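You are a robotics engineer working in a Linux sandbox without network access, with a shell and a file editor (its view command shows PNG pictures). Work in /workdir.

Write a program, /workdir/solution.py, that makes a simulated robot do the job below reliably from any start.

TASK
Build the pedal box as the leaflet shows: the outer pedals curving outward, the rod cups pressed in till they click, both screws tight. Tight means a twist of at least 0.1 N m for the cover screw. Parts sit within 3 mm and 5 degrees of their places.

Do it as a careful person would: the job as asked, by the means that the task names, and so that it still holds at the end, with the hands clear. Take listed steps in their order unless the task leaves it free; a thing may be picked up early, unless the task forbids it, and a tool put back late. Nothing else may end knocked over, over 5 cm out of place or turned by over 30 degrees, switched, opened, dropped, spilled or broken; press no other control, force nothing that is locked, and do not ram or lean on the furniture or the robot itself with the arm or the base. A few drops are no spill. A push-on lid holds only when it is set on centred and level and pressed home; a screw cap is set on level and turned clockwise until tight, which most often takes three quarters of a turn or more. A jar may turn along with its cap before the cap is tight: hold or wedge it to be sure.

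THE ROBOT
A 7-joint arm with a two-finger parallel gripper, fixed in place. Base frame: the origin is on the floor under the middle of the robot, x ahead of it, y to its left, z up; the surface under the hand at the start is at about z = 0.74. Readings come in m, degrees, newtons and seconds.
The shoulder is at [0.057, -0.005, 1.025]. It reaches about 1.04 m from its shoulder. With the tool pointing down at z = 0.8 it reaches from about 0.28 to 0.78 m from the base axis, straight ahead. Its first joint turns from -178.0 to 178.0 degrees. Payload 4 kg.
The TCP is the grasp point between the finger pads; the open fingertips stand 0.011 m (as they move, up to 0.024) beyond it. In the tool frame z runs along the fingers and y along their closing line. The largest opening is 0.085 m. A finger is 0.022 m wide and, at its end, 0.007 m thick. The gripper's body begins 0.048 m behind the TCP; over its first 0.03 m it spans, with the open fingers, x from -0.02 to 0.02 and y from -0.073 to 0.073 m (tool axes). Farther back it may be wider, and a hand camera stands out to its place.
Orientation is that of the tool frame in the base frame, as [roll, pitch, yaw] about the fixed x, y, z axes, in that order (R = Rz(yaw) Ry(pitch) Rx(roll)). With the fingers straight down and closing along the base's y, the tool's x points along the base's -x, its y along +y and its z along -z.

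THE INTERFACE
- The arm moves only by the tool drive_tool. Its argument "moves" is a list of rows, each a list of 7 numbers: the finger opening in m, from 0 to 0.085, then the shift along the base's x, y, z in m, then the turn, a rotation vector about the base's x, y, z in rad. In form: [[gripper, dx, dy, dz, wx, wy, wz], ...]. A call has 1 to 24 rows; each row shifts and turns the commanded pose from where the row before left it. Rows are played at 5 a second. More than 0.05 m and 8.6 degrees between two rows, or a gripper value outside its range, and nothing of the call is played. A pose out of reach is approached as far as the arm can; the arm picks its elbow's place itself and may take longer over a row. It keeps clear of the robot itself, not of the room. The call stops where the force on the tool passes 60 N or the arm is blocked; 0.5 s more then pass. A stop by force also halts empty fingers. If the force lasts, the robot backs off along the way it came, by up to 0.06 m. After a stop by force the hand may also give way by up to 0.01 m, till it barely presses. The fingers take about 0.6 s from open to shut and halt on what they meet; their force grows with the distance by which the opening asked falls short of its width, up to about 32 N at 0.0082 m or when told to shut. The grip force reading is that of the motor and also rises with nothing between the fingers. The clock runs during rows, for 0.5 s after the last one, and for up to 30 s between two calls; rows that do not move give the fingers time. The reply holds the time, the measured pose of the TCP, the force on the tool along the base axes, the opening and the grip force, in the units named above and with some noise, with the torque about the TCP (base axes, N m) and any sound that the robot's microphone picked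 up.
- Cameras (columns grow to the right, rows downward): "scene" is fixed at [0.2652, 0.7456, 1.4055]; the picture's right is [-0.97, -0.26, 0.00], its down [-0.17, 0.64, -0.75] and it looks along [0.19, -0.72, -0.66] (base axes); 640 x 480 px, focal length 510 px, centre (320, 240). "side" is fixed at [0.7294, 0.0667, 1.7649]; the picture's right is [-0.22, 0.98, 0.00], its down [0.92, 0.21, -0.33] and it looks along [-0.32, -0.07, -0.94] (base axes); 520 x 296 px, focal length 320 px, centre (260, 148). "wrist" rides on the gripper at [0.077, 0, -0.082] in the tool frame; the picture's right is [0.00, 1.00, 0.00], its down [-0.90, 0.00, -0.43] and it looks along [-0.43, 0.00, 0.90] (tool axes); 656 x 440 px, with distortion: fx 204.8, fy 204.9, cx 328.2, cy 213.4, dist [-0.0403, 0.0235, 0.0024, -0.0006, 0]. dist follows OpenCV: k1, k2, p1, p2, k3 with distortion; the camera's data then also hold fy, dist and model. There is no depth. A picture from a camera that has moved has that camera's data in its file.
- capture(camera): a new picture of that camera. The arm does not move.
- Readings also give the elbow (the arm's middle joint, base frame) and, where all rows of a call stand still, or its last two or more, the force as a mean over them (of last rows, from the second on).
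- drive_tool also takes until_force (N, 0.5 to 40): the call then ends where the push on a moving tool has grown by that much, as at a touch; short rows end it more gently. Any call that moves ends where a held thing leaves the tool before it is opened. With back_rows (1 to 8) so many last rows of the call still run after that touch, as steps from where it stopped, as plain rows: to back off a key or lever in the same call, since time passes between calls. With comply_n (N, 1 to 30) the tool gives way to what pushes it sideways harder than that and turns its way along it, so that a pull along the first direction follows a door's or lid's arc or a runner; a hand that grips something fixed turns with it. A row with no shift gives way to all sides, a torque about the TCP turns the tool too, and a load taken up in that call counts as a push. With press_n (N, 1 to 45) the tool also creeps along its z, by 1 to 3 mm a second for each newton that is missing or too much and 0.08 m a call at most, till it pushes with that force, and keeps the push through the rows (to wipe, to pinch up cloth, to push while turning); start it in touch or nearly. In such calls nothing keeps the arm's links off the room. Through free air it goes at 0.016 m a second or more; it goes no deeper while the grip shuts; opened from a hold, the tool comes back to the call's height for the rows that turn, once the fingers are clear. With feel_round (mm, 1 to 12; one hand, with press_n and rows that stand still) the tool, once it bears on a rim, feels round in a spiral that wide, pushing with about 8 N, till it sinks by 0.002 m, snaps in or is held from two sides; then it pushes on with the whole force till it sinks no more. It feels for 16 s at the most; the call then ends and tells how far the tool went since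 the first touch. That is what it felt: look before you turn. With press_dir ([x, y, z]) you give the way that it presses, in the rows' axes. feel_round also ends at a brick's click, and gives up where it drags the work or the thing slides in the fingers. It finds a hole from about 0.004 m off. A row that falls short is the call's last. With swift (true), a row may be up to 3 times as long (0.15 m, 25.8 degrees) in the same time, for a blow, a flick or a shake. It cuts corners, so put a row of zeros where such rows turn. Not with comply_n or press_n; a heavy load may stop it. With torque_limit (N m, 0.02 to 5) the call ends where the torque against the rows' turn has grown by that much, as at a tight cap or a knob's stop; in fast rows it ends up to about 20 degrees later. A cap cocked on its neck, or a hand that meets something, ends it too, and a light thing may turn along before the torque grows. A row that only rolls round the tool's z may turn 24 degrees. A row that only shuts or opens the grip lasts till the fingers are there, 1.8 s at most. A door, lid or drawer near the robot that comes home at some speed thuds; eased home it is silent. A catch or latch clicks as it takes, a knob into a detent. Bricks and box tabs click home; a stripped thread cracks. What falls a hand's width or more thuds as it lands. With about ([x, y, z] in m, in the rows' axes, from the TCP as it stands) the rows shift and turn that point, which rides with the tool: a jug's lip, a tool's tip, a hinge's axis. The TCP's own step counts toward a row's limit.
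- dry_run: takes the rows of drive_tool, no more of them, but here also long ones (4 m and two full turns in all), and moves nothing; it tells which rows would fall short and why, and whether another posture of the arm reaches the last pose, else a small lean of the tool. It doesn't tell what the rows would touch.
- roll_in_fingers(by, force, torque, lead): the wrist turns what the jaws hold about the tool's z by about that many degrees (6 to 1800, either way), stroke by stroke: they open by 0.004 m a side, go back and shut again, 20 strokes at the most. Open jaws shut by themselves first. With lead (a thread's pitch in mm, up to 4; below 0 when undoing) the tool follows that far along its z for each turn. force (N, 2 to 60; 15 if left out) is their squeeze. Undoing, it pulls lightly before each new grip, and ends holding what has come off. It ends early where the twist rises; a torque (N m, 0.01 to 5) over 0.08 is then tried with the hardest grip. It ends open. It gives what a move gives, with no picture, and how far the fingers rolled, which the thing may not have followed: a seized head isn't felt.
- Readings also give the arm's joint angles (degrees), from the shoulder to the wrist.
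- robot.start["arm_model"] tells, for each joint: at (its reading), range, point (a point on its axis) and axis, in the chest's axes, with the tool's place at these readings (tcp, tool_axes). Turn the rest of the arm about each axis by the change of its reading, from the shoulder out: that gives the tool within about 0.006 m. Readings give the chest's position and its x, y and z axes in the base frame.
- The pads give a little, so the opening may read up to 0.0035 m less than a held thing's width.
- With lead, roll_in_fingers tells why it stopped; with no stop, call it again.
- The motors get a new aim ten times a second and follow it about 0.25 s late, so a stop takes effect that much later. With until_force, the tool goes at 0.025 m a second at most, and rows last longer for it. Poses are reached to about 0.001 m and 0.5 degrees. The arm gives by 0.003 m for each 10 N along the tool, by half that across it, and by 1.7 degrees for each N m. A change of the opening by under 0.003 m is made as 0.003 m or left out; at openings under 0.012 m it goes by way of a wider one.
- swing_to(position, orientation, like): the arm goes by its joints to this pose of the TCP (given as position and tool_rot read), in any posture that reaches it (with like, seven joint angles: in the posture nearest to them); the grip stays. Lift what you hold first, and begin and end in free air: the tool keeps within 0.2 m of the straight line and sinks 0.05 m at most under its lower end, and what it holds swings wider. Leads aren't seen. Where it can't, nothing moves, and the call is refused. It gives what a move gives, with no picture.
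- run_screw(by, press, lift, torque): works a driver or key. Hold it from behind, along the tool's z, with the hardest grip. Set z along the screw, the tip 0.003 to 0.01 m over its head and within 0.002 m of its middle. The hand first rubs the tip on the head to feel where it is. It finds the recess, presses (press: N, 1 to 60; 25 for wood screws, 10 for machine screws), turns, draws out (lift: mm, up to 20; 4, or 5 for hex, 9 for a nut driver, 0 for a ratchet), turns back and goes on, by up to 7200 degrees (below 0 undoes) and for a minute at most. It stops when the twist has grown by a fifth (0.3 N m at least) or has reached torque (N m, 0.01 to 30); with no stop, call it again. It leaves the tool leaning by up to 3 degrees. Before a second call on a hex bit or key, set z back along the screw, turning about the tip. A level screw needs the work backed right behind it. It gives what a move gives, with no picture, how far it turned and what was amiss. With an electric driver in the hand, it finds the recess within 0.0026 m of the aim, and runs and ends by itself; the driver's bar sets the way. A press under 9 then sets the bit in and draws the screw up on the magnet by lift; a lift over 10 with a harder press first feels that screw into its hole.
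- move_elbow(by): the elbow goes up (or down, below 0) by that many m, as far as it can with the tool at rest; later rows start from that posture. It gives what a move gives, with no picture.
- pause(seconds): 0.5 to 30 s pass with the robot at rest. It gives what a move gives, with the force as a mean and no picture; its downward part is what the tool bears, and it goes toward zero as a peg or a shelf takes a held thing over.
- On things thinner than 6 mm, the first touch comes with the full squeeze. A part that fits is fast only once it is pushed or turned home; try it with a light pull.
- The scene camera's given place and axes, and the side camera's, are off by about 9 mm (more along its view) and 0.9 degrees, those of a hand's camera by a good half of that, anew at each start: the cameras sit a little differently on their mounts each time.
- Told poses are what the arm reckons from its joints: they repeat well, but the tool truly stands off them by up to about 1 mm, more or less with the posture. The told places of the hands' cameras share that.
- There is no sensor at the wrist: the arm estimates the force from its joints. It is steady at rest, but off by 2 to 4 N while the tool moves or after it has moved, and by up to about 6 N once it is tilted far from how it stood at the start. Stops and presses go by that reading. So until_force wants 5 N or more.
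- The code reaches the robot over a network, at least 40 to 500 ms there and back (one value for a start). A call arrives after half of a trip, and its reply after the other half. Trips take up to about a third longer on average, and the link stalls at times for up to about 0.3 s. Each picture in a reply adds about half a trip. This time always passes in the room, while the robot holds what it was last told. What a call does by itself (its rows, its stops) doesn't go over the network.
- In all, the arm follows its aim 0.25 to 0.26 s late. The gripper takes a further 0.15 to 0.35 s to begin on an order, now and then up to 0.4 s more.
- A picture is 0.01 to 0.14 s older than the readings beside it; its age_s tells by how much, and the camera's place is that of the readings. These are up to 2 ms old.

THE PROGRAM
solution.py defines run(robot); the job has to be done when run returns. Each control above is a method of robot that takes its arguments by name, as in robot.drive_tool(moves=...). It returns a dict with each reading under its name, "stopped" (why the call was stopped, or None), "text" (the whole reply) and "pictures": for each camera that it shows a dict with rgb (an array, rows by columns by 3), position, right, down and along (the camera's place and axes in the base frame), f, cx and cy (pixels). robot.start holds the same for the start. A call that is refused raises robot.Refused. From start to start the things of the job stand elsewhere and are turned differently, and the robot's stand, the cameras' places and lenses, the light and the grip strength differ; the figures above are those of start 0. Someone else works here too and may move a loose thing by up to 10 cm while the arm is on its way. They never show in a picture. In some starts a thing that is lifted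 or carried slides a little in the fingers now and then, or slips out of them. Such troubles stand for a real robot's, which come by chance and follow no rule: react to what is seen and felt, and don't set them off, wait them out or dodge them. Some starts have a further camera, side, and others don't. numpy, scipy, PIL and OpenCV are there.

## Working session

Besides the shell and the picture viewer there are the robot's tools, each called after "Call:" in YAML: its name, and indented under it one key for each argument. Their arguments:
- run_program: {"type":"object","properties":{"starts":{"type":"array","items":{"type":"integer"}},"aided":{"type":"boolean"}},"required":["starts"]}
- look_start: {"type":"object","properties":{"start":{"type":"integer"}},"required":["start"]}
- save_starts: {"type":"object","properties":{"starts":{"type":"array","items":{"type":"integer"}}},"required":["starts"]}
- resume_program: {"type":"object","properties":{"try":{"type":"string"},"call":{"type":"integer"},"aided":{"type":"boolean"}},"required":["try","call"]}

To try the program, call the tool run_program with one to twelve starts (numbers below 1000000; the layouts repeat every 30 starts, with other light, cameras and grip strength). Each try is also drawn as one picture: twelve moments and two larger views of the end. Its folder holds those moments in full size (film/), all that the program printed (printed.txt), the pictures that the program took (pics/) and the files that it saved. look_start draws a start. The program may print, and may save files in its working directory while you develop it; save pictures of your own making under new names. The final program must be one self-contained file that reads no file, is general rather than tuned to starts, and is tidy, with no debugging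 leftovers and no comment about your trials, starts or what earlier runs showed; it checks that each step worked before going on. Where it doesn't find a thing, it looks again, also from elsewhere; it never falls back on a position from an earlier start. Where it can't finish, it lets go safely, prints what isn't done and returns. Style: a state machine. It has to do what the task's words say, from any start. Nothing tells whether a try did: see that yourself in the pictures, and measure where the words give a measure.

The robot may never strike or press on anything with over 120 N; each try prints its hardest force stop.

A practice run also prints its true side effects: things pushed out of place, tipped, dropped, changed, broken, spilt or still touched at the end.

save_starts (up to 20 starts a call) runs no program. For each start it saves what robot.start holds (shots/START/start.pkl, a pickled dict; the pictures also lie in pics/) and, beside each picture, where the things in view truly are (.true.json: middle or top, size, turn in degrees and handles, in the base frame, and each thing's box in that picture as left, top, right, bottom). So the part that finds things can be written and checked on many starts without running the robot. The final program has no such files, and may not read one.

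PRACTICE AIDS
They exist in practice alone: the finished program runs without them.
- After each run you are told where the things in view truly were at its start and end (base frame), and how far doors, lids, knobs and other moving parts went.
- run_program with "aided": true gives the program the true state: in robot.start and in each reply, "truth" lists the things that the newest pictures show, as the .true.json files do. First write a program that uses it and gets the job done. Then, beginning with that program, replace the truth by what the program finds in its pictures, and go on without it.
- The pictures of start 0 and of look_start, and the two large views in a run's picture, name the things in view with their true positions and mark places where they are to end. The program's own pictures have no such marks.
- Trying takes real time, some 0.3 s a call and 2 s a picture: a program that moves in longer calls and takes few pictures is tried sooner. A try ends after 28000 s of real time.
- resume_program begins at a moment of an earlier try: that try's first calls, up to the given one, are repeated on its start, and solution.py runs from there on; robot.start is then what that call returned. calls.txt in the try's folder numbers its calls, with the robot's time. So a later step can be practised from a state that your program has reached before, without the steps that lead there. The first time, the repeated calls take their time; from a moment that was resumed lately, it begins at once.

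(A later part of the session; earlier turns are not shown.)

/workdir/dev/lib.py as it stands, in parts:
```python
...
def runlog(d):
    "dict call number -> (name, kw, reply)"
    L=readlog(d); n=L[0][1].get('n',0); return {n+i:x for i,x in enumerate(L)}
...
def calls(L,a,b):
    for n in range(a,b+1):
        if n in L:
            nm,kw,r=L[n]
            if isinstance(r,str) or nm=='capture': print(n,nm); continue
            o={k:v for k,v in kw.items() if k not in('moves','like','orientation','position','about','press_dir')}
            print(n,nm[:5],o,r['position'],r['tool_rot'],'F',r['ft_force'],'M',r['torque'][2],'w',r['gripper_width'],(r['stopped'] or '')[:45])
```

```bash
cd /workdir/dev; cat m8_hand.py m9_job.py
```

```text
# ---------------------------------------------------------------- handling things

LOOKOUTS = [(0.44, 0.46, 270, 0), (0.50, 0.30, 270, 25), (0.40, 0.12, 270, -10), (0.52, -0.05, 270, 0),
            (0.46, -0.2, 180, -10), (0.46, 0.03, 180, -10), (0.46, 0.26, 180, -10), (0.46, 0.48, 190, -10),
            (0.66, 0.46, 190, -20), (0.70, 0.24, 180, -20), (0.72, 0.02, 180, -20), (0.70, -0.2, 170, -20),
            (0.50, -0.14, 90, 30), (0.42, 0.1, 90, 0), (0.52, 0.32, 90, 0), (0.52, 0.08, 150, -45)]
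EYE = np.array([0.077, 0, -0.082])
SIGHTS = np.array([rot(Y, ahead) @ rot(X, aside) @ Z for ahead in (-22, -8, 6) for aside in (-38, -20, 0, 20, 38)])
JUST_TAKEN = (0.002, 0.0003, 0.0007, 0.01, 0.04, 0.01)
CARRIED = (0.001, 0.0003, 0.001, 0.01, 0.04, 0.01)
SETTLED = (0.002, 0.002, 0.001, 0.02, 0.02, 0.03)
UPRIGHT = (0.0007, 0.0007, 0.003, 0.02, 0.02, 0)
PROBES = [0 * X] + [0.0013 * level(a) for a in (0, 180, 90, 270)] + [0.0023 * level(a) for a in (45, 225, 135, 315, 0, 180, 90, 270)]
# Heights over a seat (m): where a part is sure to be clear of it, where it counts as in, and where it is let go.
ENTRIES = {FELT: (0.008, 0.002, 0), CUP: (0.012, 0.0065, 0), SCREW: (0.013, 0.003, 0.0105), COVER: (0.014, 0.003, 0),
           **dict.fromkeys(PEDALS, (0.031, 0.003, 0))}
STANDING = 0.005
RECESS = 0.0025


class Hand:
    """Looks at things, takes them and sets them down, keeping the world up to date."""

    def __init__(self, arm, world):
        self.arm, self.world = arm, world
        self.load = None

    @property
    def room(self):
        return Room(self.world.scene(self.load and self.load.thing), self.world.clutter)

    @property
    def points(self):
        """The hand and its load, in the tool's frame."""
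        points = hand_points(round(max(self.arm.opening, 0.01) * 1000))
        return np.r_[points, apply(self.load.hold, self.load.thing.shape.cloud(lambda _: 0.01))] if self.load else points

    def check_load(self):
        if self.load and self.arm.opening < self.load.reading[0]:
            name, self.load = self.load.thing.kind.name, None
            raise Trouble(f"the {name} is not between the fingers")

    def lift(self):
        top = self.room.above(self.arm.T, self.points)
        self.arm.move(top, 0.012)
        self.check_load()

    def hover(self, T, like=None):
        """Go to the place straight over T from which the hand travels freely, in a posture `like` the given angles."""
        room, points = self.room, self.points
        if room.rise(apply(self.arm.T, points)) > 0.002:
            self.lift()
        top = room.above(T, points)
        posture = self.arm.posture(top, T) if like is None else self.arm.kinematics.best(like, top, T, pull=1 / 30)
        if not posture:
            raise Trouble("a place is out of reach")
        self.arm.travel(top, posture[1], room, points)
        self.check_load()

    def look(self):
        view = self.arm.look()
        self.check_load()
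        return view

    def look_round(self, place, R, count):
        """Close views of a place from different sides, with the tool's axes R and neither hand nor load in the way."""
        room, points, stands = self.room, self.points, []
        hidden = np.isfinite(trace([(self.load.thing.shape, self.load.hold)] if self.load else [], EYE, SIGHTS)[0])
        for ray in SIGHTS[~hidden] @ R.T:
            for distance in np.arange(0.11, 0.4, 0.015) if ray[2] < -0.55 else ():
                T = pose(place - distance * ray - R @ EYE, R)
                if room.rise(apply(T, points)) <= 0:
                    if posture := self.arm.posture(T):
                        covered = room.gaps(place - np.outer(np.arange(0.022, 0.1, 0.004), ray))[:, 0].min() < 0
                        stands.append((ray, T, (0.3 if covered else 1) * ray[2] ** 2 / distance / (2 + posture[0])))
                    break
        chosen = []
        while stands and len(chosen) < count:
            chosen.append(max(stands, key=lambda stand: stand[2] * min([0.6] + [np.linalg.norm(stand[0] - other[0]) for other in chosen])))
        views = []
        for _, T, _ in chosen:
            self.hover(T)
            views.append(self.look())
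        if not views:
            raise Trouble("a place cannot be looked at")
        return views

    def survey(self, shift):
        """Views of the whole bench, the first from where the hand is."""
        views = [self.look()] if self.world.things else []
        self.arm.set_grip(0.085)
        for x, y, yaw, lean in LOOKOUTS:
            R = hand_axes(yaw, lean)
            T = pose((x, y, 1.02) + shift - R @ EYE, R)
            if posture := self.arm.posture(T):
                self.arm.travel(T, posture[1], Room(self.world.scene(), np.full((1, 1), 0.1, np.float32)), self.points)
                views.append(self.look())
        return views

    def take(self, move):
        """Look closely at a thing, grip it and lift it; unless it turns out to lie so that the move will not do."""
        arm, world, thing = self.arm, self.world, move.thing
        views = self.look_round(thing.middle, move.grasp[:3, :3], 3)
        for other in world.around(thing, 25, BOX, COVER, *PEDALS):
            world.refit(other, views)
        if not world.confirm(thing, views):
            raise Trouble(f"the {thing.kind.name} is not where it was seen")
        planned, move = move, Planner(world, arm, thing).best(thing.T, move.goals)
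        if not move or move.taking > planned.taking + 10:
            return False
        arm.set_grip(move.opening)
        self.hover(move.grasp)
        arm.settle(move.grasp)
        arm.set_grip(0)
        if not move.reading[0] < arm.opening < move.reading[1]:
            arm.set_grip(move.opening)
            raise Trouble(f"the fingers did not close on the {thing.kind.name}")
        self.load = move
        world.homes.setdefault(thing.kind, move.grip.held)
        self.lift()
        self.study_load(self.look(), JUST_TAKEN)
        return True

    def study_load(self, view, slack):
        """Correct how the load sits in the fingers; a large change has to explain the picture clearly better."""
        load, side = self.load, unit(view.tool[:3, 1] * (1, 1, 0))
        thing, axes = load.thing, np.array([np.cross(side, Z), side, Z]).T
        thing.T = view.tool @ load.hold
        others = self.world.scene(thing)
        before = fit([view], thing.shape, thing.T, np.zeros(6), others, reaches=(2,))[1] or 0
        T, support = fit([view], thing.shape, thing.T, slack, others, axes)
        change = np.linalg.norm(apply(T, thing.shape.middle) - thing.middle)
        if (support or 0) > max(0.35, before + 0.2 * (change > 0.0012)):
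            thing.T, load.hold = T, inv(view.tool) @ T

    def let_go(self):
        load, self.load = self.load, None
        load.thing.T = self.arm.T @ load.hold
        self.arm.set_grip(load.grip.width + RELEASE)
        self.lift()

    def lower(self, tool, beyond):
        """Go down to a pose, or at most `beyond` it, till two touches agree; gives how high over it the tool ended."""
        heights = [math.inf]
        while len(heights) < 6:
            free = self.arm.move(shifted(tool, -beyond * Z), 0.002, until_force=6)
            self.check_load()
            heights.append(self.arm.T[2, 3] - tool[2, 3])
            if free or heights[-1] < 0.001 or heights[-2] - heights[-1] < 0.0007:
                break
        return heights[-1]

    def put_down(self, goal):
        """Lay the load on the table."""
        load = self.load
        self.hover(goal @ inv(load.hold))
        self.study_load(self.look(), CARRIED)
        tool = goal @ inv(load.hold)
        self.arm.settle(shifted(tool, 0.006 * Z))
        self.lower(tool, 0.002)
        self.let_go()
        load.thing.T = goal

    def put_back(self):
        """Return the load to where it was taken from."""
        self.lift()
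        self.put_down(self.load.grip.held)

    def find_box(self, place, R):
        """Look at a place on the box, and correct the box's pose and the load's."""
        load = self.load
        views = self.look_round(place, R, 2)
        if load:
            self.study_load(views[-1], CARRIED)
            views = [view.without(load.thing.shape, view.tool @ load.hold) for view in views]
        if not self.world.refit(self.world.one(BOX), views, without=[load.thing] if load else []):
            raise Trouble("the box is not where it was seen")
        return views

    def put_in(self, base, seat, planned):
        """Set the load into a seat; `planned` is the pose of the base for which its goal was chosen."""
        arm, load, thing = self.arm, self.load, self.load.thing
        clear, home, _ = ENTRIES[thing.kind]
        goal = inv(planned) @ load.goal
        views = self.find_box((base.T @ seat)[:3, 3], (base.T @ goal @ inv(load.hold))[:3, :3])
        if base.base:
            self.world.refit(base, views, SETTLED, without=[thing])
        self.hover(base.T @ goal @ inv(load.hold))
        self.study_load(self.look(), CARRIED)
        for probe in PROBES:
            tool = shifted(base.T @ goal @ inv(load.hold), base.T[:3, :3] @ probe)
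            arm.move(shifted(arm.T, max(0, tool[2, 3] + clear - arm.T[2, 3]) * Z))
            arm.settle(shifted(tool, clear * Z))
            if self.lower(tool, 0.003 * (thing.kind is not SCREW)) < home and (thing.kind is not CUP or self.click(tool)):
                break
        else:
            raise Trouble(f"the {thing.kind.name} does not go into its seat")
        self.let_go()
        thing.build_in(base, seat, base.T @ pose(seat[:3, 3] + STANDING * (thing.kind is SCREW) * Z, goal[:3, :3]))
        if not self.sits(thing, UPRIGHT if thing.kind is SCREW else SETTLED, 0.003):
            thing.build_in(None, None, thing.T)
            raise Trouble(f"the {thing.kind.name} does not sit in its seat")

    def click(self, tool):
        """Press the load down, harder each time as long as it sinks in, till it is heard to snap."""
        snaps = self.arm.snaps
        for force in (10, 18, 22, 26):
            self.arm.press(force)
            if self.arm.snaps > snaps or self.arm.T[2, 3] > tool[2, 3] + 0.003:
                break
        return self.arm.snaps > snaps

    def sits(self, thing, slack, within):
        """Look whether a part that was built in is where it is meant to be."""
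        meant = thing.own
        for count in (2, 4):
            views = self.look_round(thing.middle, self.arm.T[:3, :3], count)
            self.world.refit(self.world.one(BOX), views, without=[thing])
            thing.own = meant
            if self.world.refit(thing, views, slack, 0.3) and np.linalg.norm(thing.own[:3, 3] - meant[:3, 3]) < within:
                return True
            thing.own = meant
        return False

    def run_down(self, screw):
        """Roll a standing screw in between the fingertips, till its head is down on the cover."""
        arm, R = self.arm, hand_axes(heading(screw.middle) + 180)
        arm.set_grip(0.02)
        self.world.refit(screw.base, self.find_box(screw.T[:3, 3], R), SETTLED)
        station = pose(apply(screw.base.T, screw.seat[:3, 3]) + fingertip(0.02) * Z, R)
        self.hover(station)
        arm.settle(shifted(station, 0.012 * Z))
        cover = self.lower(station, 0.003)
        if abs(cover) > 0.003:
            raise Trouble("the fingertips do not come down on the cover beside the screw")
        rolled = 0
        for _ in range(6):
            arm.settle(pose(station[:3, 3] + (cover + 0.001) * Z, hand_axes(heading(arm.T[:3, 1]) - 90)))
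            more, stopped = arm.roll(720)
            arm.set_grip(0.02)
            rolled += more
            if stopped and (rolled > 1400 or more < 90):
                break
        self.lift()
        screw.own = screw.seat
        screw.run_down = self.sits(screw, UPRIGHT, 0.0018)
        if not screw.run_down:
            raise Trouble("a screw is not down on the cover")

    def tighten(self, screw):
        """Turn a screw with the driver, stroke by stroke, till the twist rises."""
        arm, load = self.arm, self.load
        strokes, _ = Planner(self.world, arm, load.thing).strokes(screw.T[:3, 3], load.hold)
        for probe, (R, joints, degrees) in zip([PROBES[0]] * 2 + PROBES, itertools.cycle(strokes)):
            self.world.refit(screw.base, self.find_box(screw.T[:3, 3], R @ load.hold[:3, :3].T), SETTLED)
            tool = pose(apply(screw.base.T, screw.seat[:3, 3] + probe + RECESS * Z), R) @ inv(load.hold)
            self.hover(tool, joints)
            arm.settle(shifted(tool, 0.008 * Z))
            self.lower(tool, 0.003)
            screw.tight = arm.twist(-degrees, (arm.T @ load.hold)[:3, 3])
            self.draw_out()
            if screw.tight:
                return
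        raise Trouble("a screw does not come tight")

    def draw_out(self):
        """Take the twist off the driver and lift it out of the screw."""
        arm, tip = self.arm, pose((self.arm.T @ self.load.hold)[:3, 3])
        for _ in range(4):
            arm.move(tip @ pose(R=rot(Z, 3)) @ inv(tip) @ arm.T)
            if arm.move(shifted(arm.T, 0.012 * Z), 0.002, until_force=8):
                break
        self.lift()


# ---------------------------------------------------------------- the job as a state machine

PATIENCE = 24
FEET_MARGINS = {CUP: 0.028, SCREW: 0.028, **dict.fromkeys((COVER, *PEDALS), 0.006)}


def cheapest(moves):
    return min(filter(None, moves), key=lambda move: move.cost, default=None)


class Job:
    """Each state does one step and gives the next state. Any Trouble leads to `recover`."""

    def __init__(self, robot):
        self.arm, self.world = Arm(robot), World()
        self.hand = Hand(self.arm, self.world)
        self.surveys = 0

    def run(self):
        """Go from state to state, till the job is done or too many of them in a row have brought it no further."""
        state, furthest, effort = self.survey, 0, 0
        while state:
            try:
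                state = state()
            except (Trouble, self.arm.robot.Refused) as trouble:
                print(f"{state.__name__}: {trouble}")
                state = self.recover
            done = sum(bool(thing.base) + thing.run_down + thing.tight for thing in self.world.things)
            furthest, effort = max(furthest, done), 0 if done > furthest else effort + 1
            if state and effort > PATIENCE:
                state = self.give_up

    def steps(self):
        """The states for the steps that are not done, in the leaflet's order, each with what it leaves to do."""
        world, screws = self.world, [screw for screw in self.world.all(SCREW) if screw.base]

        def open_seats(*kinds):
            return sum(COUNTS[kind] for kind in kinds) - len(world.all(*kinds)) + len(world.loose(*kinds))

        steps = [(self.fit_felt, open_seats(FELT), "felts to fit"), (self.fit_pedal, open_seats(*PEDALS), "pedals to fit"),
                 (self.fit_cup, open_seats(CUP), "rod cups to press in"), (self.fit_cover, open_seats(COVER), "cover to put on"),
                 (self.run_down, sum(not screw.run_down for screw in screws), "screws to run down"),
                 (self.fit_screw, open_seats(SCREW), "screws to set in"),
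                 (self.tighten, sum(not screw.tight for screw in screws), "screws to tighten"),
                 (self.return_driver, int(self.driver_is_away()), "screwdriver to put back")]
        return [(state, f"{count} {words}") for state, count, words in steps if count]

    def driver_is_away(self):
        home = self.world.homes.get(DRIVER)
        return home is not None and (bool(self.hand.load) or not any(
            np.linalg.norm(driver.middle - apply(home, DRIVER.shape.middle)) < 0.025 and driver.T[:3, 2] @ home[:3, 2] > 0.96
            for driver in self.world.all(DRIVER)))

    def next_step(self):
        steps = self.steps()
        return steps[0][0] if steps else self.finish

    def survey(self):
        """Find everything; where something is missing, look once more from other places before going on."""
        for _ in range(2):
            self.world.take_stock(self.hand.survey(0.025 * bool(self.surveys) * level(137 * self.surveys)))
            self.surveys += 1
            if not self.world.missing():
                break
        return self.next_step

    def recover(self):
        if self.hand.load:
            self.hand.put_back()
        self.hand.lift()
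        return self.survey

    def give_up(self):
        """Set down what is held, or at least let go of it, and tell what is left to do."""
        for action in (self.hand.put_back, self.hand.let_go):
            with contextlib.suppress(Trouble, self.arm.robot.Refused):
                if self.hand.load:
                    action()
        with contextlib.suppress(Trouble, self.arm.robot.Refused):
            self.hand.lift()
        print("Not done: " + ", ".join(words for _, words in self.steps()))

    def finish(self):
        print("The pedal box is built.")

    def fit_felt(self):
        box = self.world.one(BOX)
        seat = next(seat for seat in FELT_SEATS if not self.world.seated(box, seat))
        return self.supply([(felt, box, seat) for felt in self.world.loose(FELT)])

    def fit_pedal(self):
        """First clear the place of the feet and what lies on the pedals."""
        world, box = self.world, self.world.one(BOX)
        pedals = world.loose(*PEDALS)
        in_way = [thing for kind, margin in FEET_MARGINS.items() for thing in world.within(feet_zone(box, margin), kind)]
        riding = [cup for cup in world.loose(CUP) if world.around(cup, 1, *PEDALS)
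                  and (cup.middle[2] > TABLE + 0.0115 or 0.3 < abs(cup.T[2, 2]) < 0.9)]
        if move := self.parking([thing for thing in in_way + riding if thing not in pedals]):
            return self.park(move)
        if len(in_way) == 1 and in_way[0] in pedals:
            pedals = in_way
        elif in_way:
            return self.park(self.parking(in_way) or self.parking(self.neighbours(in_way)))
        return self.supply([(pedal, box, PEDAL_SEATS[PEDALS.index(pedal.kind)]) for pedal in pedals])

    def fit_cup(self):
        pedal = next(pedal for pedal in self.world.all(*PEDALS) if not self.world.seated(pedal, CUP_SEAT))
        return self.supply([(cup, pedal, CUP_SEAT) for cup in self.world.loose(CUP)])

    def fit_cover(self):
        return self.supply([(self.world.one(COVER), self.world.one(BOX), COVER_SEAT)])

    def fit_screw(self):
        cover = self.world.one(COVER)
        seat = next(seat for seat in SCREW_SEATS if not self.world.seated(cover, seat))
        return self.supply([(screw, cover, seat) for screw in self.world.loose(SCREW)])

    def run_down(self):
        self.hand.run_down(next(screw for screw in self.world.all(SCREW) if screw.base and not screw.run_down))
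        return self.next_step

    def tighten(self):
        screw, driver = next(screw for screw in self.world.all(SCREW) if not screw.tight), self.world.one(DRIVER)
        if self.hand.load:
            self.hand.tighten(screw)
            return self.next_step
        move = Planner(self.world, self.arm, driver).best(driver.T, seat_goals(DRIVER, screw.T))
        if not move or move.cost > 20:
            detour = self.parking([driver])
            if not move or detour and detour.cost < move.cost - 6:
                return self.park(detour)
        self.hand.take(move)
        return self.next_step

    def return_driver(self):
        if self.hand.load:
            self.hand.put_back()
            return self.next_step
        driver = self.world.one(DRIVER)
        return self.park(Planner(self.world, self.arm, driver).best(driver.T, lying_goals(self.world.homes[DRIVER])))

    def supply(self, choices):
        """Set one of the things into its seat, or else bring one to a place from which that can be done."""
        things = [thing for thing, _, _ in choices]
        if not things:
            raise Trouble("not seen: " + ", ".join(self.world.missing()))
        move = cheapest(Planner(self.world, self.arm, thing).best(
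            thing.T, seat_goals(thing.kind, shifted(base.T @ seat, ENTRIES[thing.kind][2] * Z))) for thing, base, seat in choices)
        if not move or move.taking > 7:
            detour = self.parking(things)
            if detour and (not move or detour.taking < move.taking - 4):
                return self.park(detour)
        if not move:
            return self.park(self.parking(self.neighbours(things)))
        _, base, seat = choices[things.index(move.thing)]
        self.build_in(move, base, seat)
        return self.next_step

    def neighbours(self, things):
        return list({id(other): other for thing in things for other in self.world.around(thing, 20, *PARTS)}.values())

    def parking(self, things):
        """The cheapest Move of one of the things to a free place."""
        planners = (Planner(self.world, self.arm, thing) for thing in things)
        return cheapest(planner.best(planner.thing.T, planner.sites()) for planner in planners)

    def park(self, move):
        if not move:
            raise Trouble("no way to grip the next part was found")
        if self.hand.take(move):
            self.hand.put_down(self.hand.load.goal)
        return self.next_step

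    def build_in(self, move, base, seat):
        planned = base.T
        if self.hand.take(move):
            self.hand.put_in(base, seat, planned)


def run(robot):
    Job(robot).run()
```

```bash
cd /workdir/dev; cat wrap.py lib.py mk.py ed.py sim.py
```

```text
# ================================================================ development wrapper
import pickle, time, sys, traceback, base64, zlib
np.set_printoptions(precision=4, suppress=True, linewidth=200)
KN = {k.name: k for k in COUNTS}
KD = {'parts block': BLOCK, 'pedal box': BOX, 'pedal box cover': COVER, 'felt buffer': FELT, 'sustain pedal': PEDALS[2], 'soft pedal': PEDALS[0],
      'sostenuto pedal': PEDALS[1], 'cross screwdriver': DRIVER, 'rod cup': CUP, 'cover screw': SCREW}
SEATS = FELT_SEATS + PEDAL_SEATS + [CUP_SEAT, COVER_SEAT] + SCREW_SEATS
TC = {BOX: (0, .02, .032), COVER: (0, 0, .028), PEDALS[0]: (-.0055, -.05, .0075), PEDALS[1]: (0, -.05, .007), PEDALS[2]: (.0055, -.05, .0075),
      FELT: (0, 0, .009), CUP: (0, 0, .0035), SCREW: (0, 0, -.0078), DRIVER: (0, 0, .102), BLOCK: (0, 0, .011)}


class Proxy:
    def __init__(s, robot, n=0):
        s.r, s.start, s.Refused, s.n, s.truth, s.t = robot, robot.start, robot.Refused, n, None, 0
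        s.f = open('log.pkl', 'wb'); pickle.dump(('start', {'n': n}, robot.start), s.f)

    def __getattr__(s, name):
        def call(**kw):
            s.n += 1
            try:
                r = getattr(s.r, name)(**kw)
            except s.Refused as e:
                pickle.dump((name, kw, str(e)), s.f); s.f.flush(); say(f'refused {name}: {str(e)[:80]}')
                raise
            pickle.dump((name, kw, r), s.f); s.f.flush()
            if name == 'capture': s.truth = r.get('truth')
            s.t = r.get('time', s.t)
            for l in r['text'].split('\n'):
                if l.startswith('heard') or 'out of reach' in l: say('   ' + l[:100])
            if r['stopped'] and 'changed by as much' not in r['stopped']: say('   stop: ' + r['stopped'][:110])
            return r
        return call


def say(txt):
    with open('trace.txt', 'a') as f: print(f'[{P.n} {P.t:.0f}s] {txt}', file=f)


def mm(v): return np.round(np.asarray(v) * 1000, 1).tolist()
def yl(T): return f'({round(heading(T[:3,1])-90)%360},{round(math.degrees(math.asin(-T[2,0])))},{round(math.degrees(math.asin(T[2,1])))})'
def err(th):
    ts = [t for t in P.truth or () if KD.get(t['name']) is th.kind]
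    if not ts: return ''
    c = apply(th.T, TC[th.kind]); t = min(ts, key=lambda t: np.linalg.norm(c - t['centre']))
    return f"err{np.round((c - t['centre']) * 1000).astype(int).tolist()} tilt{t['tilt']}"


class Pk(pickle.Pickler):
    def persistent_id(s, o):
        if isinstance(o, Kind): return ('k', o.name)
        if isinstance(o, Shape): return ('s', next(k.name for k in COUNTS if k.shape is o))
        if isinstance(o, Proxy): return ('p', 0)
        if isinstance(o, type) and o.__name__ in globals() and globals()[o.__name__] is o and o.__module__ == Job.__module__: return ('c', o.__name__)
        if isinstance(o, np.ndarray):
            for i, x in enumerate(SEATS):
                if x is o: return ('t', i)
class Up(pickle.Unpickler):
    def persistent_load(s, p):
        return {'k': lambda: KN[p[1]], 's': lambda: KN[p[1]].shape, 'p': lambda: P, 't': lambda: SEATS[p[1]], 'c': lambda: globals()[p[1]]}[p[0]]()


def after(cls, name, f, before=None):
    old = getattr(cls, name)
    def new(s, *a, **k):
        b = before(s, *a, **k) if before else None
        r = old(s, *a, **k); f(s, r, b, *a, **k); return r
    new.__name__ = name; setattr(cls, name, new)


def checkpoint(job, name):
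    import io
    b = io.BytesIO(); Pk(b).dump((job, name))
    with open('check.pkl', 'ab') as f: pickle.dump((P.n, name, zlib.compress(b.getvalue())), f)


def instrument():
    global fit
    N = lambda *a, **k: None
    old_fit, last = fit, [None]
    def fit(*a, **k):
        r = old_fit(*a, **k); last[0] = r[1] and round(r[1], 2); return r
    for n in ('survey', 'recover', 'next_step', 'give_up'): after(Job, n, N, lambda s, n=n: (checkpoint(s, n), n != 'next_step' and say('== ' + n)))
    after(World, 'take_stock', lambda s, r, b, *a: say(f'stock missing {s.missing()} cpu {time.process_time():.0f}'))
    after(World, 'confirm', lambda s, r, b, th, v: say(f'  confirm {r} moved{mm(th.middle - b)} up{th.T[2,2]:.2f} {err(th)}'), lambda s, th, v: th.middle)
    after(Hand, 'find_box', lambda s, r, b, *a: say(f'  box {last[0]} moved{mm(s.world.one(BOX).middle - b)[:2]} {err(s.world.one(BOX))}'), lambda s, *a: s.world.one(BOX).middle)
    after(Hand, 'take', lambda s, r, b, m: say(f'  took {yl(s.load.grasp)} w{s.arm.opening*1000:.1f} c{s.load.taking:.0f}' if r else '  replan'),
          lambda s, m: say(f'TAKE {m.thing.kind.name} at {m.thing.middle.round(3).tolist()} {yl(m.grasp)} c{m.taking:.0f}/{m.cost-m.taking:.0f}'))
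    after(Hand, 'study_load', lambda s, r, b, *a: say(f'  load {last[0]} d{mm(apply(s.load.hold, s.load.thing.shape.middle) - apply(b, s.load.thing.shape.middle))} '
          f'r{np.degrees(turn_between(b, s.load.hold)).round(1).tolist()} {err(s.load.thing)}'), lambda s, *a: s.load.hold)
    after(Hand, 'lower', lambda s, r, b, *a: say(f'  lower {r*1000:.1f} {yl(s.arm.T)} F{s.arm.reply["ft_force"]}'))
    after(Hand, 'put_down', N, lambda s, g: say(f' down at {g[:3,3].round(3).tolist()}'))
    after(Hand, 'sits', lambda s, r, b, th, *a: say(f'  sits {r} {last[0]} d{mm(th.own[:3,3] - b[:3,3])} {err(th)}'), lambda s, th, *a: th.own)
    after(Arm, 'roll', lambda s, r, b, *a: say(f'  roll {s.reply.get("fingers rolled")} z{s.T[2,3]:.4f} F{s.reply["ft_force"]}'))
    after(Arm, 'twist', lambda s, r, b, *a: say(f'  twist {r} {np.degrees(turn_between(b, s.T))[2]:.0f} dz{(s.T[2,3]-b[2,3])*1000:.1f} M{s.reply["torque"][2]} F{s.reply["ft_force"]}'), lambda s, *a: s.T)
    old_recover, count = Job.recover, [0]
    def recover(s):
        count[0] += 1
        return s.give_up if count[0] >= MAX_TROUBLES else old_recover(s)
    Job.recover = recover
    old_init = Trouble.__init__
    Trouble.__init__ = lambda s, m: (old_init(s, m), say('TROUBLE ' + m)) and None


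Arm.snaps = 0
RESUME = None
MAX_TROUBLES = 3


def run(robot):
    global P
    P = Proxy(robot, RESUME[0] if RESUME else 0); instrument()
    try:
        if not RESUME: return Job(P).run()
        import io
        job, name = Up(io.BytesIO(zlib.decompress(base64.b64decode(RESUME[1])))).load()
        job.world.__dict__.setdefault('homes', {})
        job.survey, first = (lambda: (job.__dict__.pop('survey'), getattr(job, name))[1]), None
        job.run()
    except Exception:
        traceback.print_exc(file=sys.stdout); say(traceback.format_exc())
    finally:
        say(f'END cpu {time.process_time():.0f}')
import os
os.environ['OMP_NUM_THREADS']=os.environ['OPENBLAS_NUM_THREADS']='1'
import sys,pickle,glob,time
D=os.path.dirname(os.path.abspath(__file__))
for f in sorted(glob.glob(D+'/m[0-9]*_*.py')): exec(compile(open(f).read(),f,'exec'))
exec(open(D+'/ex.py').read()); cv2.setNumThreads(0)
np.set_printoptions(precision=4,suppress=True,linewidth=160)
def load(f): return pickle.load(open(f,'rb'))
def readlog(d):
    out=[]
    with open(glob.glob(f'{D}/../runs/{d}')[-1]+'/log.pkl','rb') as f:
        while True:
            try: out.append(pickle.load(f))
            except Exception: return out
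def survey(st,cal=True):
    cam=Camera(); f=f'{D}/../runs/020_start{st}/survey.pkl'
    if os.path.exists(f): s,rs=load(f)
    else:
        L=readlog(f'02[12]_start{st}'); s=L[0][2]; rs=[dict(r,arm=L[i-1][2]) for i,(n,k,r) in enumerate(L) if n=='capture']
    V=[View(cam,r['pictures']['wrist'],Tof(r['arm']),r['arm']['gripper_width']) for r in rs]
    f=f'{D}/../tmp/cal{st}.pkl'
    if cal and os.path.exists(f): cam.correction,cam.hue=load(f)
    truth={}
    for r in rs:
        for t in r['truth']: truth[(t['name'],tuple(t['centre']))]=t
    return s,cam,V,list(truth.values())
KN={k.name:k for k in COUNTS}
def world_of(st):
    th,cl,be=load(f'{D}/../tmp/world{st}.pkl'); w=World(); w.things=[Thing(KN[n],T) for n,T in th]; w.clutter,w.beyond=cl,be; return w
def pmap(f,xs):
    import multiprocessing as mp
    with mp.get_context('fork').Pool(2) as p:
        for r in p.imap(f,xs): print(r,flush=True)
def hmap(w,txt=''):
    H=np.maximum(w.clutter,relief(w.scene(),CELL)); im=cv2.applyColorMap((np.sqrt(H/.28)*255).astype(np.uint8),cv2.COLORMAP_TURBO); im[w.beyond&(H==0)]=90
    im=im.copy(); cv2.putText(im,str(txt),(5,25),0,.8,(255,255,255),2); return im
def tpose(t):
    T=flat_pose(*t['centre'][:2],t['yaw']); n=t['name']
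    if n=='pedal box': return T@pose((0,-.02,0))
    if n.endswith('pedal'): return T@pose(({'sustain':-.0055,'soft':.0055,'sostenuto':0}[n.split()[0]],.05,0))
    if 'driver' in n: return lying(apply(T,[.101,0,.0066]),t['yaw'],3.2)
    return T
KD={'parts block':BLOCK,'pedal box':BOX,'pedal box cover':COVER,'felt buffer':FELT,'sustain pedal':PEDALS[2],'soft pedal':PEDALS[0],'sostenuto pedal':PEDALS[1],'cross screwdriver':DRIVER,'rod cup':CUP,'cover screw':SCREW}
SH={k:v.shape for k,v in KD.items() if v not in (CUP,SCREW)}
def draw(v,scene,k=3,crop=True,pad=12):
    im=cv2.resize(v.rgb[:,:,::-1],None,fx=k,fy=k,interpolation=cv2.INTER_CUBIC); P=[]
    for i,(sh,T) in enumerate(scene):
        e=Edges(v,sh,T,scene[:i]+scene[i+1:])
        if not len(e.points): continue
        e.search(T,2); px=v.project(apply(T,e.points)); m=e.misses(apply(T,e.points))
        if i==0: P=px
        for p,f,d in zip(px,e.found,m): cv2.circle(im,tuple(((p+.5)*k-.5).round().astype(int).tolist()),1 if k>3 else 0,(0,255,0) if f and abs(d)<1 else (255,0,255),-1)
    if crop and len(P):
        a=np.maximum(0,(P.min(0)-pad)*k).astype(int); b=((P.max(0)+pad)*k).astype(int); im=im[a[1]:b[1],a[0]:b[0]]
    return im
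def sheet(ims,w=1500,name='a'):
    rows=[[]]
    for im in ims:
        if rows[-1] and sum(i.shape[1]+2 for i in rows[-1])+im.shape[1]>w: rows.append([])
        rows[-1].append(im[:,:w])
    out=[]
    for r in rows:
        h=max(i.shape[0] for i in r); r=np.hstack([cv2.copyMakeBorder(i,0,h-i.shape[0]+2,0,2,0) for i in r]); out.append(cv2.copyMakeBorder(r,0,0,0,max(0,w+4-r.shape[1]),0)[:,:w+4])
    cv2.imwrite(f'{D}/../tmp/{name}.png',np.vstack(out))
def diff(T,T0): return np.round((T[:3,3]-T0[:3,3])*1000,1),np.round(np.degrees(turn_between(T0,T)),1)
def cam21():
    x,Mt=load(f'{D}/../runs/004_start21/he.pkl'); cam=Camera(); cam.correction=twist_pose(x); cam.mount=Mt; cam.hue=np.array([.865,1,1.105]); return cam
def vload(f,cam):
    r=load(f'{D}/../runs/{f}.pkl'); return View(cam,r['pictures']['wrist'],r['arm']['gripper_width'])

def compare(w,truth):
    out=[]
    for n,k in KD.items():
        ts=[t for t in truth if t['name']==n]
        for th in w.all(k):
            if k.round and k is not DRIVER: d=min((th.middle-t['centre'] for t in ts),key=np.linalg.norm)
            else: d=th.T[:3,3]-tpose(ts[0])[:3,3]
            if k is FELT and abs(th.T[2,2])<.9: out.append('felt lying')
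            if np.linalg.norm(d[:2])>(.005 if k in (BLOCK,DRIVER) else .003): out.append(f'{k.name} {np.round(d*1000).astype(int).tolist()}')
    return out,w.missing()

import io,zlib
def runlog(d):
    "dict call number -> (name, kw, reply)"
    L=readlog(d); n=L[0][1].get('n',0); return {n+i:x for i,x in enumerate(L)}
def job_at(d,call):
    ns=dict(globals()); exec(open(D+'/wrap.py').read(),ns); ns['P']=None; cs=[]
    with open(glob.glob(f'{D}/../runs/{d}')[-1]+'/check.pkl','rb') as f:
        while True:
            try: cs.append(pickle.load(f))
            except EOFError: break
    n,name,b=[c for c in cs if c[0]<=call][-1]
    return ns['Up'](io.BytesIO(zlib.decompress(b))).load()[0]
def views_of(L,cam,a,b):
    out=[]
    for n in range(a,b+1):
        if n in L and L[n][0]=='capture' and L[n][1]['camera']=='wrist':
            v=View(cam,L[n][2]['pictures']['wrist'],Tof(L[n-1][2]),L[n-1][2]['gripper_width']); v.truth=L[n][2].get('truth'); v.n=n; out.append(v)
    return out
def crop(v,p,r=30,k=6):
    c=v.project(np.array(p,float)); M=np.array([[k,0,k*(r-c[0])],[0,k,k*(r-c[1])]]); return cv2.warpAffine(v.rgb[:,:,::-1],M,(2*r*k,2*r*k),flags=cv2.INTER_CUBIC)
def over(v,sh,T,r=30,k=6,others=()):
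    p=apply(T,sh.middle); im=crop(v,p,r,k); c=v.project(p); im=(255*(im/255.)**.6).astype(np.uint8)
    e=Edges(v,sh,T,list(others))
    if len(e.points):
        e.search(T,2); m=e.misses(apply(T,e.points))
        for q,f,d in zip(v.project(apply(T,e.points)),e.found,m): cv2.circle(im,tuple(((q-c+r)*k).round().astype(int).tolist()),1,(0,255,0) if f and abs(d)<1 else (255,0,255),-1)
    cv2.putText(im,str(getattr(v,'n','')),(3,14),0,.5,(0,255,255)); return im
def calls(L,a,b):
    for n in range(a,b+1):
        if n in L:
            nm,kw,r=L[n]
            if isinstance(r,str) or nm=='capture': print(n,nm); continue
            o={k:v for k,v in kw.items() if k not in('moves','like','orientation','position','about','press_dir')}
            print(n,nm[:5],o,r['position'],r['tool_rot'],'F',r['ft_force'],'M',r['torque'][2],'w',r['gripper_width'],(r['stopped'] or '')[:45])
"""mk.py [final | resume RUN CALL] [t=N]"""
import sys,glob,pickle,base64,os,re
D=os.path.dirname(os.path.abspath(__file__)); a=sys.argv[1:]
src=''.join(open(f).read() for f in sorted(glob.glob(D+'/m[0-9]*_*.py')))
if 'final' in a:
    src=re.sub(r'.*if DEBUG is not None.*\n','',src).replace('DEBUG = None\n\n\n','')
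else:
    w=open(D+'/wrap.py').read()
    for x in a:
        if x.startswith('t='): w=w.replace('MAX_TROUBLES = 3','MAX_TROUBLES = '+x[2:])
    if 'resume' in a:
        d=glob.glob(f'{D}/../runs/{a[1]}')[-1]; cs=[]
        with open(d+'/check.pkl','rb') as f:
            while True:
                try: cs.append(pickle.load(f))
                except EOFError: break
        n,name,b=[c for c in cs if c[0]<=int(a[2])][-1]; print(os.path.basename(d),'call',n,name)
        w=w.replace('RESUME = None',f'RESUME = ({n}, {base64.b64encode(b)!r})')
    src+=w
compile(src,'s','exec'); open(D+'/../solution.py','w').write(src)
class F:
    def __init__(s,f): s.f=f; s.s=open(f).read()
    def r(s,a,b):
        assert s.s.count(a)==1,(s.f,s.s.count(a),a); s.s=s.s.replace(a,b); return s
    def cut(s,a,b,new):
        i=s.s.index(a); j=s.s.index(b,i) if b else len(s.s); s.s=s.s[:i]+new+s.s[j:]; return s
    def w(s): open(s.f,'w').write(s.s)
from lib import *
def yl(T): return f'{round(heading(T[:3,1])-90)%360},{round(math.degrees(math.asin(-T[2,0])))}'+(f',r{round(math.degrees(math.asin(T[2,1])))}' if abs(T[2,1])>.03 else '')
class R: start=load('../shots/0/start.pkl')
class S(Job):
    def park(s,m):
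        if not m: raise Trouble('stuck '+str(''))
        s.out.append(f'{"PS"[int(m.grip.price>8.6)]}{m.thing.kind.name[:4]}:{m.taking:.0f}'+(f'({yl(m.grasp)})' if m.taking>7 else '')); m.thing.T=m.goal; s.world.homes.setdefault(m.thing.kind,m.grip.held)
        if len(s.out)>24: raise Trouble('loop')
        return s.next_step
    def build_in(s,m,base,seat):
        s.out.append(f'{m.thing.kind.name[:4]}:{m.taking:.0f}/{m.cost-m.taking:.0f}'+(f'({yl(m.grasp)})' if m.taking>7 else '')); m.thing.build_in(base,seat,pose((base.T@seat)[:3,3],m.goal[:3,:3]))
    def finish(s): pass
    def run_down(s):
        for t in s.world.all(SCREW): t.run_down=bool(t.base)
        return s.next_step
class H:
    load=None
    def __init__(s,j): s.j=j
    def take(s,m):
        s.load=m; s.j.world.homes.setdefault(DRIVER,m.grip.held); s.j.out.append(f'drv:{m.taking:.0f}/{m.cost-m.taking:.0f}({yl(m.grasp)})')
    def tighten(s,t):
        a,p=Planner(s.j.world,s.j.arm,s.load.thing).strokes(t.T[:3,3],s.load.hold); s.j.out.append(f'{a[0][2]}+{a[1][2]}:{p:.0f}'); t.tight=True
    def put_back(s): s.load=None
def one(st):
    j=S(R); j.world=world_of(st); j.out=[]; j.hand=H(j); t0=time.time(); state=j.next_step
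    if os.environ.get('DRV'):
        w=j.world; b=w.one(BOX); c=w.one(COVER); c.build_in(b,COVER_SEAT,b.T@COVER_SEAT)
        for k,se in zip(PEDALS,PEDAL_SEATS): w.one(k).build_in(b,se,b.T@se)
        for t,se in zip(w.all(FELT),FELT_SEATS): t.build_in(b,se,b.T@se)
        for t,k in zip(w.all(CUP),PEDALS): t.build_in(w.one(k),CUP_SEAT,w.one(k).T@CUP_SEAT)
        for t,se in zip(w.all(SCREW),SCREW_SEATS): t.build_in(c,se,c.T@se)
    try:
        while state: state=state()
    except Trouble as e: j.out.append(f'TROUBLE {state.__name__} {e}')
    pickle.dump(([(t.kind.name,t.T) for t in j.world.things],j.world.clutter,j.world.beyond),open(f'../tmp/worldend{st}.pkl','wb'))
    cv2.imwrite(f'../tmp/sim{st}.png',hmap(j.world,st))
    return f'{st} {time.time()-t0:.0f}s '+' '.join(j.out)
if __name__=='__main__': pmap(one,[int(a) for a in sys.argv[1:]] or range(30))
```

```bash
cd /workdir/dev; cat > t5.py <<'EOF'
from lib import *
for d in sys.argv[1:]:
    L=runlog(d); print(d)
    tw=[n for n,(nm,kw,r) in L.items() if 'torque_limit' in kw]
    for n in tw:
        calls(L,n-3,n+2)
        for m in (max(k for k in L if k<n and L[k][0]=='capture'), min([k for k in L if k>n and L[k][0]=='capture'] or [0])):
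            if m: print('    ',m,[(t['centre'],t['yaw']) for t in L[m][2]['truth'] if t['name']=='cover screw'])
        print('    J',L[n-1][2]['joint angles'],L[n][2]['joint angles'], L[n][2]['torque'], L[n][2]['time']-L[n-1][2]['time'])
EOF
python t5.py 027_start3 027_start4 027_start13 | cut -c1-230; grep -h refused ../runs/027_start*/trace.txt | cut -d']' -f2 | sort | uniq -c
```

```text
027_start3
1024 drive {} [0.5323, -0.05, 0.9864] [-179.9, 33.2, -50.0] F [-0.2, 1.4, 0.4] M 0.17 w 0.0333 
1025 drive {'until_force': 6} [0.5317, -0.0501, 0.9787] [-179.5, 33.3, -49.6] F [-0.6, 0.7, 1.8] M 0.06 w 0.0333 stopped in row 6: the force on the tool chang
1026 drive {'press_n': 12} [0.532, -0.0503, 0.979] [-179.6, 33.5, -49.6] F [-2.2, 0.8, 10.0] M 0.04 w 0.0333 
1027 drive {'press_n': 12, 'torque_limit': 0.35} [0.5319, -0.0502, 0.979] [-179.8, 33.4, -54.4] F [-0.3, 1.0, 1.6] M 0.22 w 0.0333 stopped in row 3: the torque grew by the amou
1028 drive {} [0.5322, -0.0501, 0.979] [-179.9, 33.5, -51.8] F [-0.5, 0.9, 0.6] M 0.13 w 0.0333 
1029 drive {'until_force': 8} [0.5323, -0.0501, 0.991] [-179.8, 33.5, -51.3] F [-0.9, 0.3, -0.7] M 0.26 w 0.0333 
     1020 [([0.528, -0.046, 0.803], 55.0), ([0.531, 0.186, 0.803], -87.0)]
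     1037 [([0.528, -0.046, 0.803], 49.0), ([0.531, 0.186, 0.803], -87.0)]
    J [-17.4, 46.4, 0.2, 58.1, -18.1, 103.9, -32.1] [-18.1, 45.2, 0.8, 60.4, -19.9, 101.9, -34.9] [-0.13, 0.04, 0.22] 1.5
1044 drive {} [0.5247, 0.188, 0.9881] [-179.7, 33.0, 170.2] F [0.2, 0.6, -0.5] M 0.13 w 0.0333 
1045 drive {'until_force': 6} [0.5245, 0.188, 0.9789] [-180.0, 33.8, 170.0] F [0.2, 0.7, 4.5] M 0.17 w 0.0333 
1046 drive {'press_n': 12} [0.5247, 0.1882, 0.9789] [-179.9, 33.8, 170.1] F [-1.1, -0.7, 10.9] M 0.36 w 0.0333 
1047 drive {'press_n': 12, 'torque_limit': 0.35} [0.5258, 0.1932, 0.9789] [-179.6, 33.9, 137.6] F [-1.3, 0.1, 0.9] M 0.09 w 0.0333 stopped in row 9: the torque grew by the amou
1048 drive {} [0.5253, 0.193, 0.9789] [-179.7, 34.0, 140.8] F [-1.3, 0.2, 0.2] M 0.02 w 0.0333 
1049 drive {'until_force': 8} [0.5255, 0.1929, 0.9902] [-179.6, 34.0, 140.8] F [-1.8, 0.7, 0.6] M -0.03 w 0.0333 
     1040 [([0.528, -0.046, 0.803], 49.0), ([0.531, 0.186, 0.803], -87.0)]
     1057 [([0.528, -0.046, 0.803], 49.0), ([0.531, 0.186, 0.803], -117.0)]
    J [36.0, 16.4, -0.3, 111.3, 43.7, 35.7, 101.3] [45.2, 27.1, 4.3, 94.2, 37.1, 60.9, 76.9] [0.08, 0.08, 0.09] 3.700000000000273
027_start4
873 drive {} [0.5122, 0.2751, 0.9869] [179.8, 32.9, 179.7] F [0.6, 0.3, -1.4] M -0.02 w 0.0332 
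874 drive {'until_force': 6} [0.5126, 0.275, 0.9787] [179.3, 33.8, 179.5] F [0.2, 2.8, -1.2] M -0.07 w 0.0332 stopped in row 6: the force on the tool chang
875 drive {'press_n': 12} [0.5139, 0.2755, 0.9786] [179.6, 33.7, 179.7] F [-2.0, 2.5, 12.0] M -0.06 w 0.0332 
876 drive {'press_n': 12, 'torque_limit': 0.35} [0.5144, 0.2788, 0.9788] [179.9, 33.5, 158.7] F [-0.7, 1.3, 0.0] M -0.04 w 0.0332 stopped in row 7: the torque grew by the amou
877 drive {} [0.5141, 0.2787, 0.9788] [-180.0, 33.6, 161.6] F [-0.4, 2.0, 0.2] M -0.13 w 0.0332 
878 drive {'until_force': 8} [0.5139, 0.2787, 0.9902] [179.9, 33.5, 161.6] F [-1.0, 0.4, -4.2] M -0.04 w 0.0332 
     865 [([0.524, 0.043, 0.803], 69.0), ([0.519, 0.275, 0.803], -80.0)]
     888 [([0.524, 0.043, 0.803], 69.0), ([0.519, 0.275, 0.803], -96.0)]
    J [95.6, 42.4, 84.9, 108.4, 132.1, -39.6, 5.2] [95.0, 56.1, 92.6, 97.7, 135.9, -56.3, -22.3] [0.04, -0.1, -0.04] 2.5
896 drive {'until_force': 6} [0.5322, 0.0399, 0.9818] [179.7, 33.3, -30.0] F [-1.2, 0.8, 1.7] M -0.04 w 0.0332 stopped in row 6: the force on the tool chang
897 drive {'until_force': 6} [0.5311, 0.0398, 0.9816] [-180.0, 32.9, -30.1] F [-0.4, 0.0, -0.6] M -0.16 w 0.0332 stopped in row 4: the force on the tool chang
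898 drive {'press_n': 12} [0.5313, 0.0396, 0.9816] [180.0, 33.0, -30.0] F [-1.3, -0.7, 12.5] M -0.18 w 0.0332 
899 drive {'press_n': 12, 'torque_limit': 0.35} [0.5213, 0.0384, 0.9814] [-179.6, 33.9, -132.1] F [-0.3, 0.9, -2.8] M -0.14 w 0.0332 stopped in row 24: the torque grew by the amo
900 drive {} [0.522, 0.0386, 0.9818] [-179.9, 34.1, -129.5] F [0.0, 0.9, -5.2] M 0.01 w 0.0332 
901 drive {'until_force': 8} [0.522, 0.0379, 0.9933] [-179.8, 34.1, -129.5] F [1.1, 0.5, -4.5] M 0.0 w 0.0332 
     891 [([0.524, 0.043, 0.803], 69.0), ([0.519, 0.275, 0.803], -96.0)]
     910 [([0.524, 0.043, 0.803], 69.0), ([0.519, 0.275, 0.803], -96.0)]
    J [-4.5, 47.9, -0.6, 54.3, -14.1, 107.6, -26.8] [-3.3, 14.7, 13.8, 113.6, -48.9, 46.8, -83.0] [-0.01, -0.04, -0.14] 7.7000000000000455
027_start13
1343 drive {} [0.4094, 0.1675, 0.9869] [179.8, 33.5, -0.3] F [-0.3, -1.1, -1.1] M -0.28 w 0.0316 
1344 drive {'until_force': 6} [0.4099, 0.1667, 0.9759] [179.4, 33.2, -0.5] F [-1.4, 0.1, -1.1] M -0.27 w 0.0316 
1345 drive {'press_n': 12} [0.4116, 0.167, 0.9438] [179.5, 32.6, -0.4] F [2.8, 0.2, 2.1] M -0.21 w 0.0316 
1346 drive {'press_n': 12, 'torque_limit': 0.35} [0.4097, 0.1607, 0.9225] [-179.5, 32.6, -41.4] F [4.3, 1.4, 0.7] M 0.08 w 0.0316 
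1347 drive {} [0.4094, 0.1602, 0.9226] [179.9, 33.2, -39.2] F [1.6, -0.1, -0.6] M -0.02 w 0.0316 
1348 drive {'until_force': 8} [0.4096, 0.1616, 0.9334] [179.2, 33.7, -39.5] F [-0.6, -1.0, -2.1] M -0.25 w 0.0316 
     1329 [([0.403, 0.167, 0.803], 112.0), ([0.418, -0.065, 0.803], 20.0)]
    J [50.8, 53.9, 68.5, 79.9, 140.6, -110.2, -161.4] [48.4, 60.1, 85.4, 96.9, 121.2, -115.1, -175.9] [0.01, -0.42, 0.08] 3.0
     83  refused swing_to: it found no way there; nothing moved
```

```bash
cd /workdir/runs; for d in 023_start1 024_start1 025_start1 027_start3 027_start4 027_start9 027_start13; do echo "== $d"; grep -v refused $d/trace.txt | grep -B3 -A2 -E "left the tool|thud|not between" | cut -c1-150; done | head -120
```

```text
== 023_start1
[56 81s] TAKE felt at [0.583, 0.224, 0.749] (195,0,0) c2/5
[68 129s]   box True 0.59 moved[-0.5, -0.5] err[0, 0, 0] tilt0
[68 129s]   confirm True moved[-0.3, -0.1, 0.0] up1.00 err[0, 1, 0] tilt0
[74 146s]    stop: stopped in row 7: the held thing left the tool; the commanded pose is now the measured one
[74 146s] TROUBLE the felt is not between the fingers
[74 146s] == recover
[75 147s] == survey
--
[322 514s]   seat 0.75 d[0.6, 0.9, -0.2] err[-1, 0, 0] tilt0
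[322 514s] TAKE sustain pedal at [0.522, 0.362, 0.747] (180,0,0) c0/5
[332 525s]   confirm True moved[-0.2, 0.2, 0.0] up1.00 err[-1, 0, -1] tilt0
[339 536s]    stop: stopped in row 6: the held thing left the tool; the commanded pose is now the measured one
[339 536s] TROUBLE the sustain pedal is not between the fingers
[339 536s] == give_up
[340 537s] END cpu 102
== 024_start1
[322 0s] TAKE sustain pedal at [0.522, 0.362, 0.747] (180,0,0) c0/5
[332 525s]   confirm True moved[-0.1, 0.4, 0.0] up1.00 err[-1, 1, -1] tilt0
[339 536s]    stop: stopped in row 6: the held thing left the tool; the commanded pose is now the measured one
[339 536s] TROUBLE the sustain pedal is not between the fingers
[339 536s] == recover
[340 538s] == survey
--
[1247 2074s]   load 0.39 d[0.1, 0.0, 0.3] r[0.1, -0.1, -0.1] err[-3, 2, 0] tilt89
[1247 2074s]   box True 0.75 moved[0.5, 0.1] err[1, 0, 0] tilt0
[1252 2080s]   lower 2.4 (150,44,0) F[-3.5, 0.5, 0.0]
[1254 2088s]    stop: stopped in row 24: the held thing left the tool; the commanded pose is now the measured one
[1254 2088s]   twist False -126 dz-47.0 M-0.05 F[-1.0, -0.3, -2.8]
[1257 2092s] TROUBLE the screwdriver is not between the fingers
[1257 2092s] == recover
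[1258 2094s] == survey
== 025_start1
[536 815s]   sits True 0.91 d[-0.2, -0.2, -0.1] err[0, 0, 0] tilt0
[536 815s] TAKE rod cup at [0.662, 0.029, 0.749] (127,-55,0) c4/1
[551 839s]   confirm True moved[0.1, -0.1, 0.5] up0.00 err[0, 0, 0] tilt90
[558 851s]    stop: stopped in row 5: the held thing left the tool; the commanded pose is now the measured one
[558 851s] TROUBLE the rod cup is not between the fingers
[558 851s] == recover
[559 852s] == survey
== 027_start3
== 027_start4
== 027_start9
[259 436s]   confirm True moved[0.1, 0.3, 0.0] up1.00 err[1, -1, 0] tilt0
[273 463s]   load 0.19 d[0.0, 0.0, 0.0] r[0.0, 0.0, 0.0] err[0, 0, 0] tilt0
[273 463s]   took (105,-10,0) w18.9 c3
[274 466s]    stop: the held thing left the tool; the commanded pose is now the measured one
[274 466s] TROUBLE the arm was stopped on its way (the held thing left the tool; the commanded pose is now the measured one)
[274 466s] == recover
[275 467s] TROUBLE the felt is not between the fingers
[275 467s] == recover
[276 468s] == survey
== 027_start13
[991 1593s]   confirm True moved[1.0, -0.6, -0.0] up0.14 err[0, -1, 0] tilt82
[1000 1608s]   load 0.28 d[0.0, 0.0, 0.0] r[0.0, 0.0, 0.0] err[0, 0, -1] tilt81
[1000 1608s]   took (39,-55,0) w10.4 c2
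[1002 1613s]    heard: thud
[1002 1613s]    stop: the held thing left the tool; the commanded pose is now the measured one
[1002 1613s] TROUBLE the arm was stopped on its way (the held thing left the tool; the commanded pose is now the measured one)
[1002 1613s] == recover
[1003 1614s] TROUBLE the screw is not between the fingers
[1003 1614s] == recover
[1004 1615s] == survey
--
[1353 2266s]    out of reach, approached as far as the arm can: row 1 (row 1: joint 6, 7 at its end (1 is at the sho
[1353 2266s]  down at [0.612, 0.412, 0.747]
[1354 2267s]    out of reach, approached as far as the arm can: row 1 (row 1: joint 6, 7 at its end (1 is at the sho
[1358 2278s]    heard: thud
[1358 2278s]    stop: the held thing left the tool; the commanded pose is now the measured one
[1358 2278s] TROUBLE the arm was stopped on its way (the held thing left the tool; the commanded pose is now the measured one)
[1358 2278s] == recover
[1359 2278s] TROUBLE the screwdriver is not between the fingers
[1359 2278s] == give_up
[1360 2279s] END cpu 129
```

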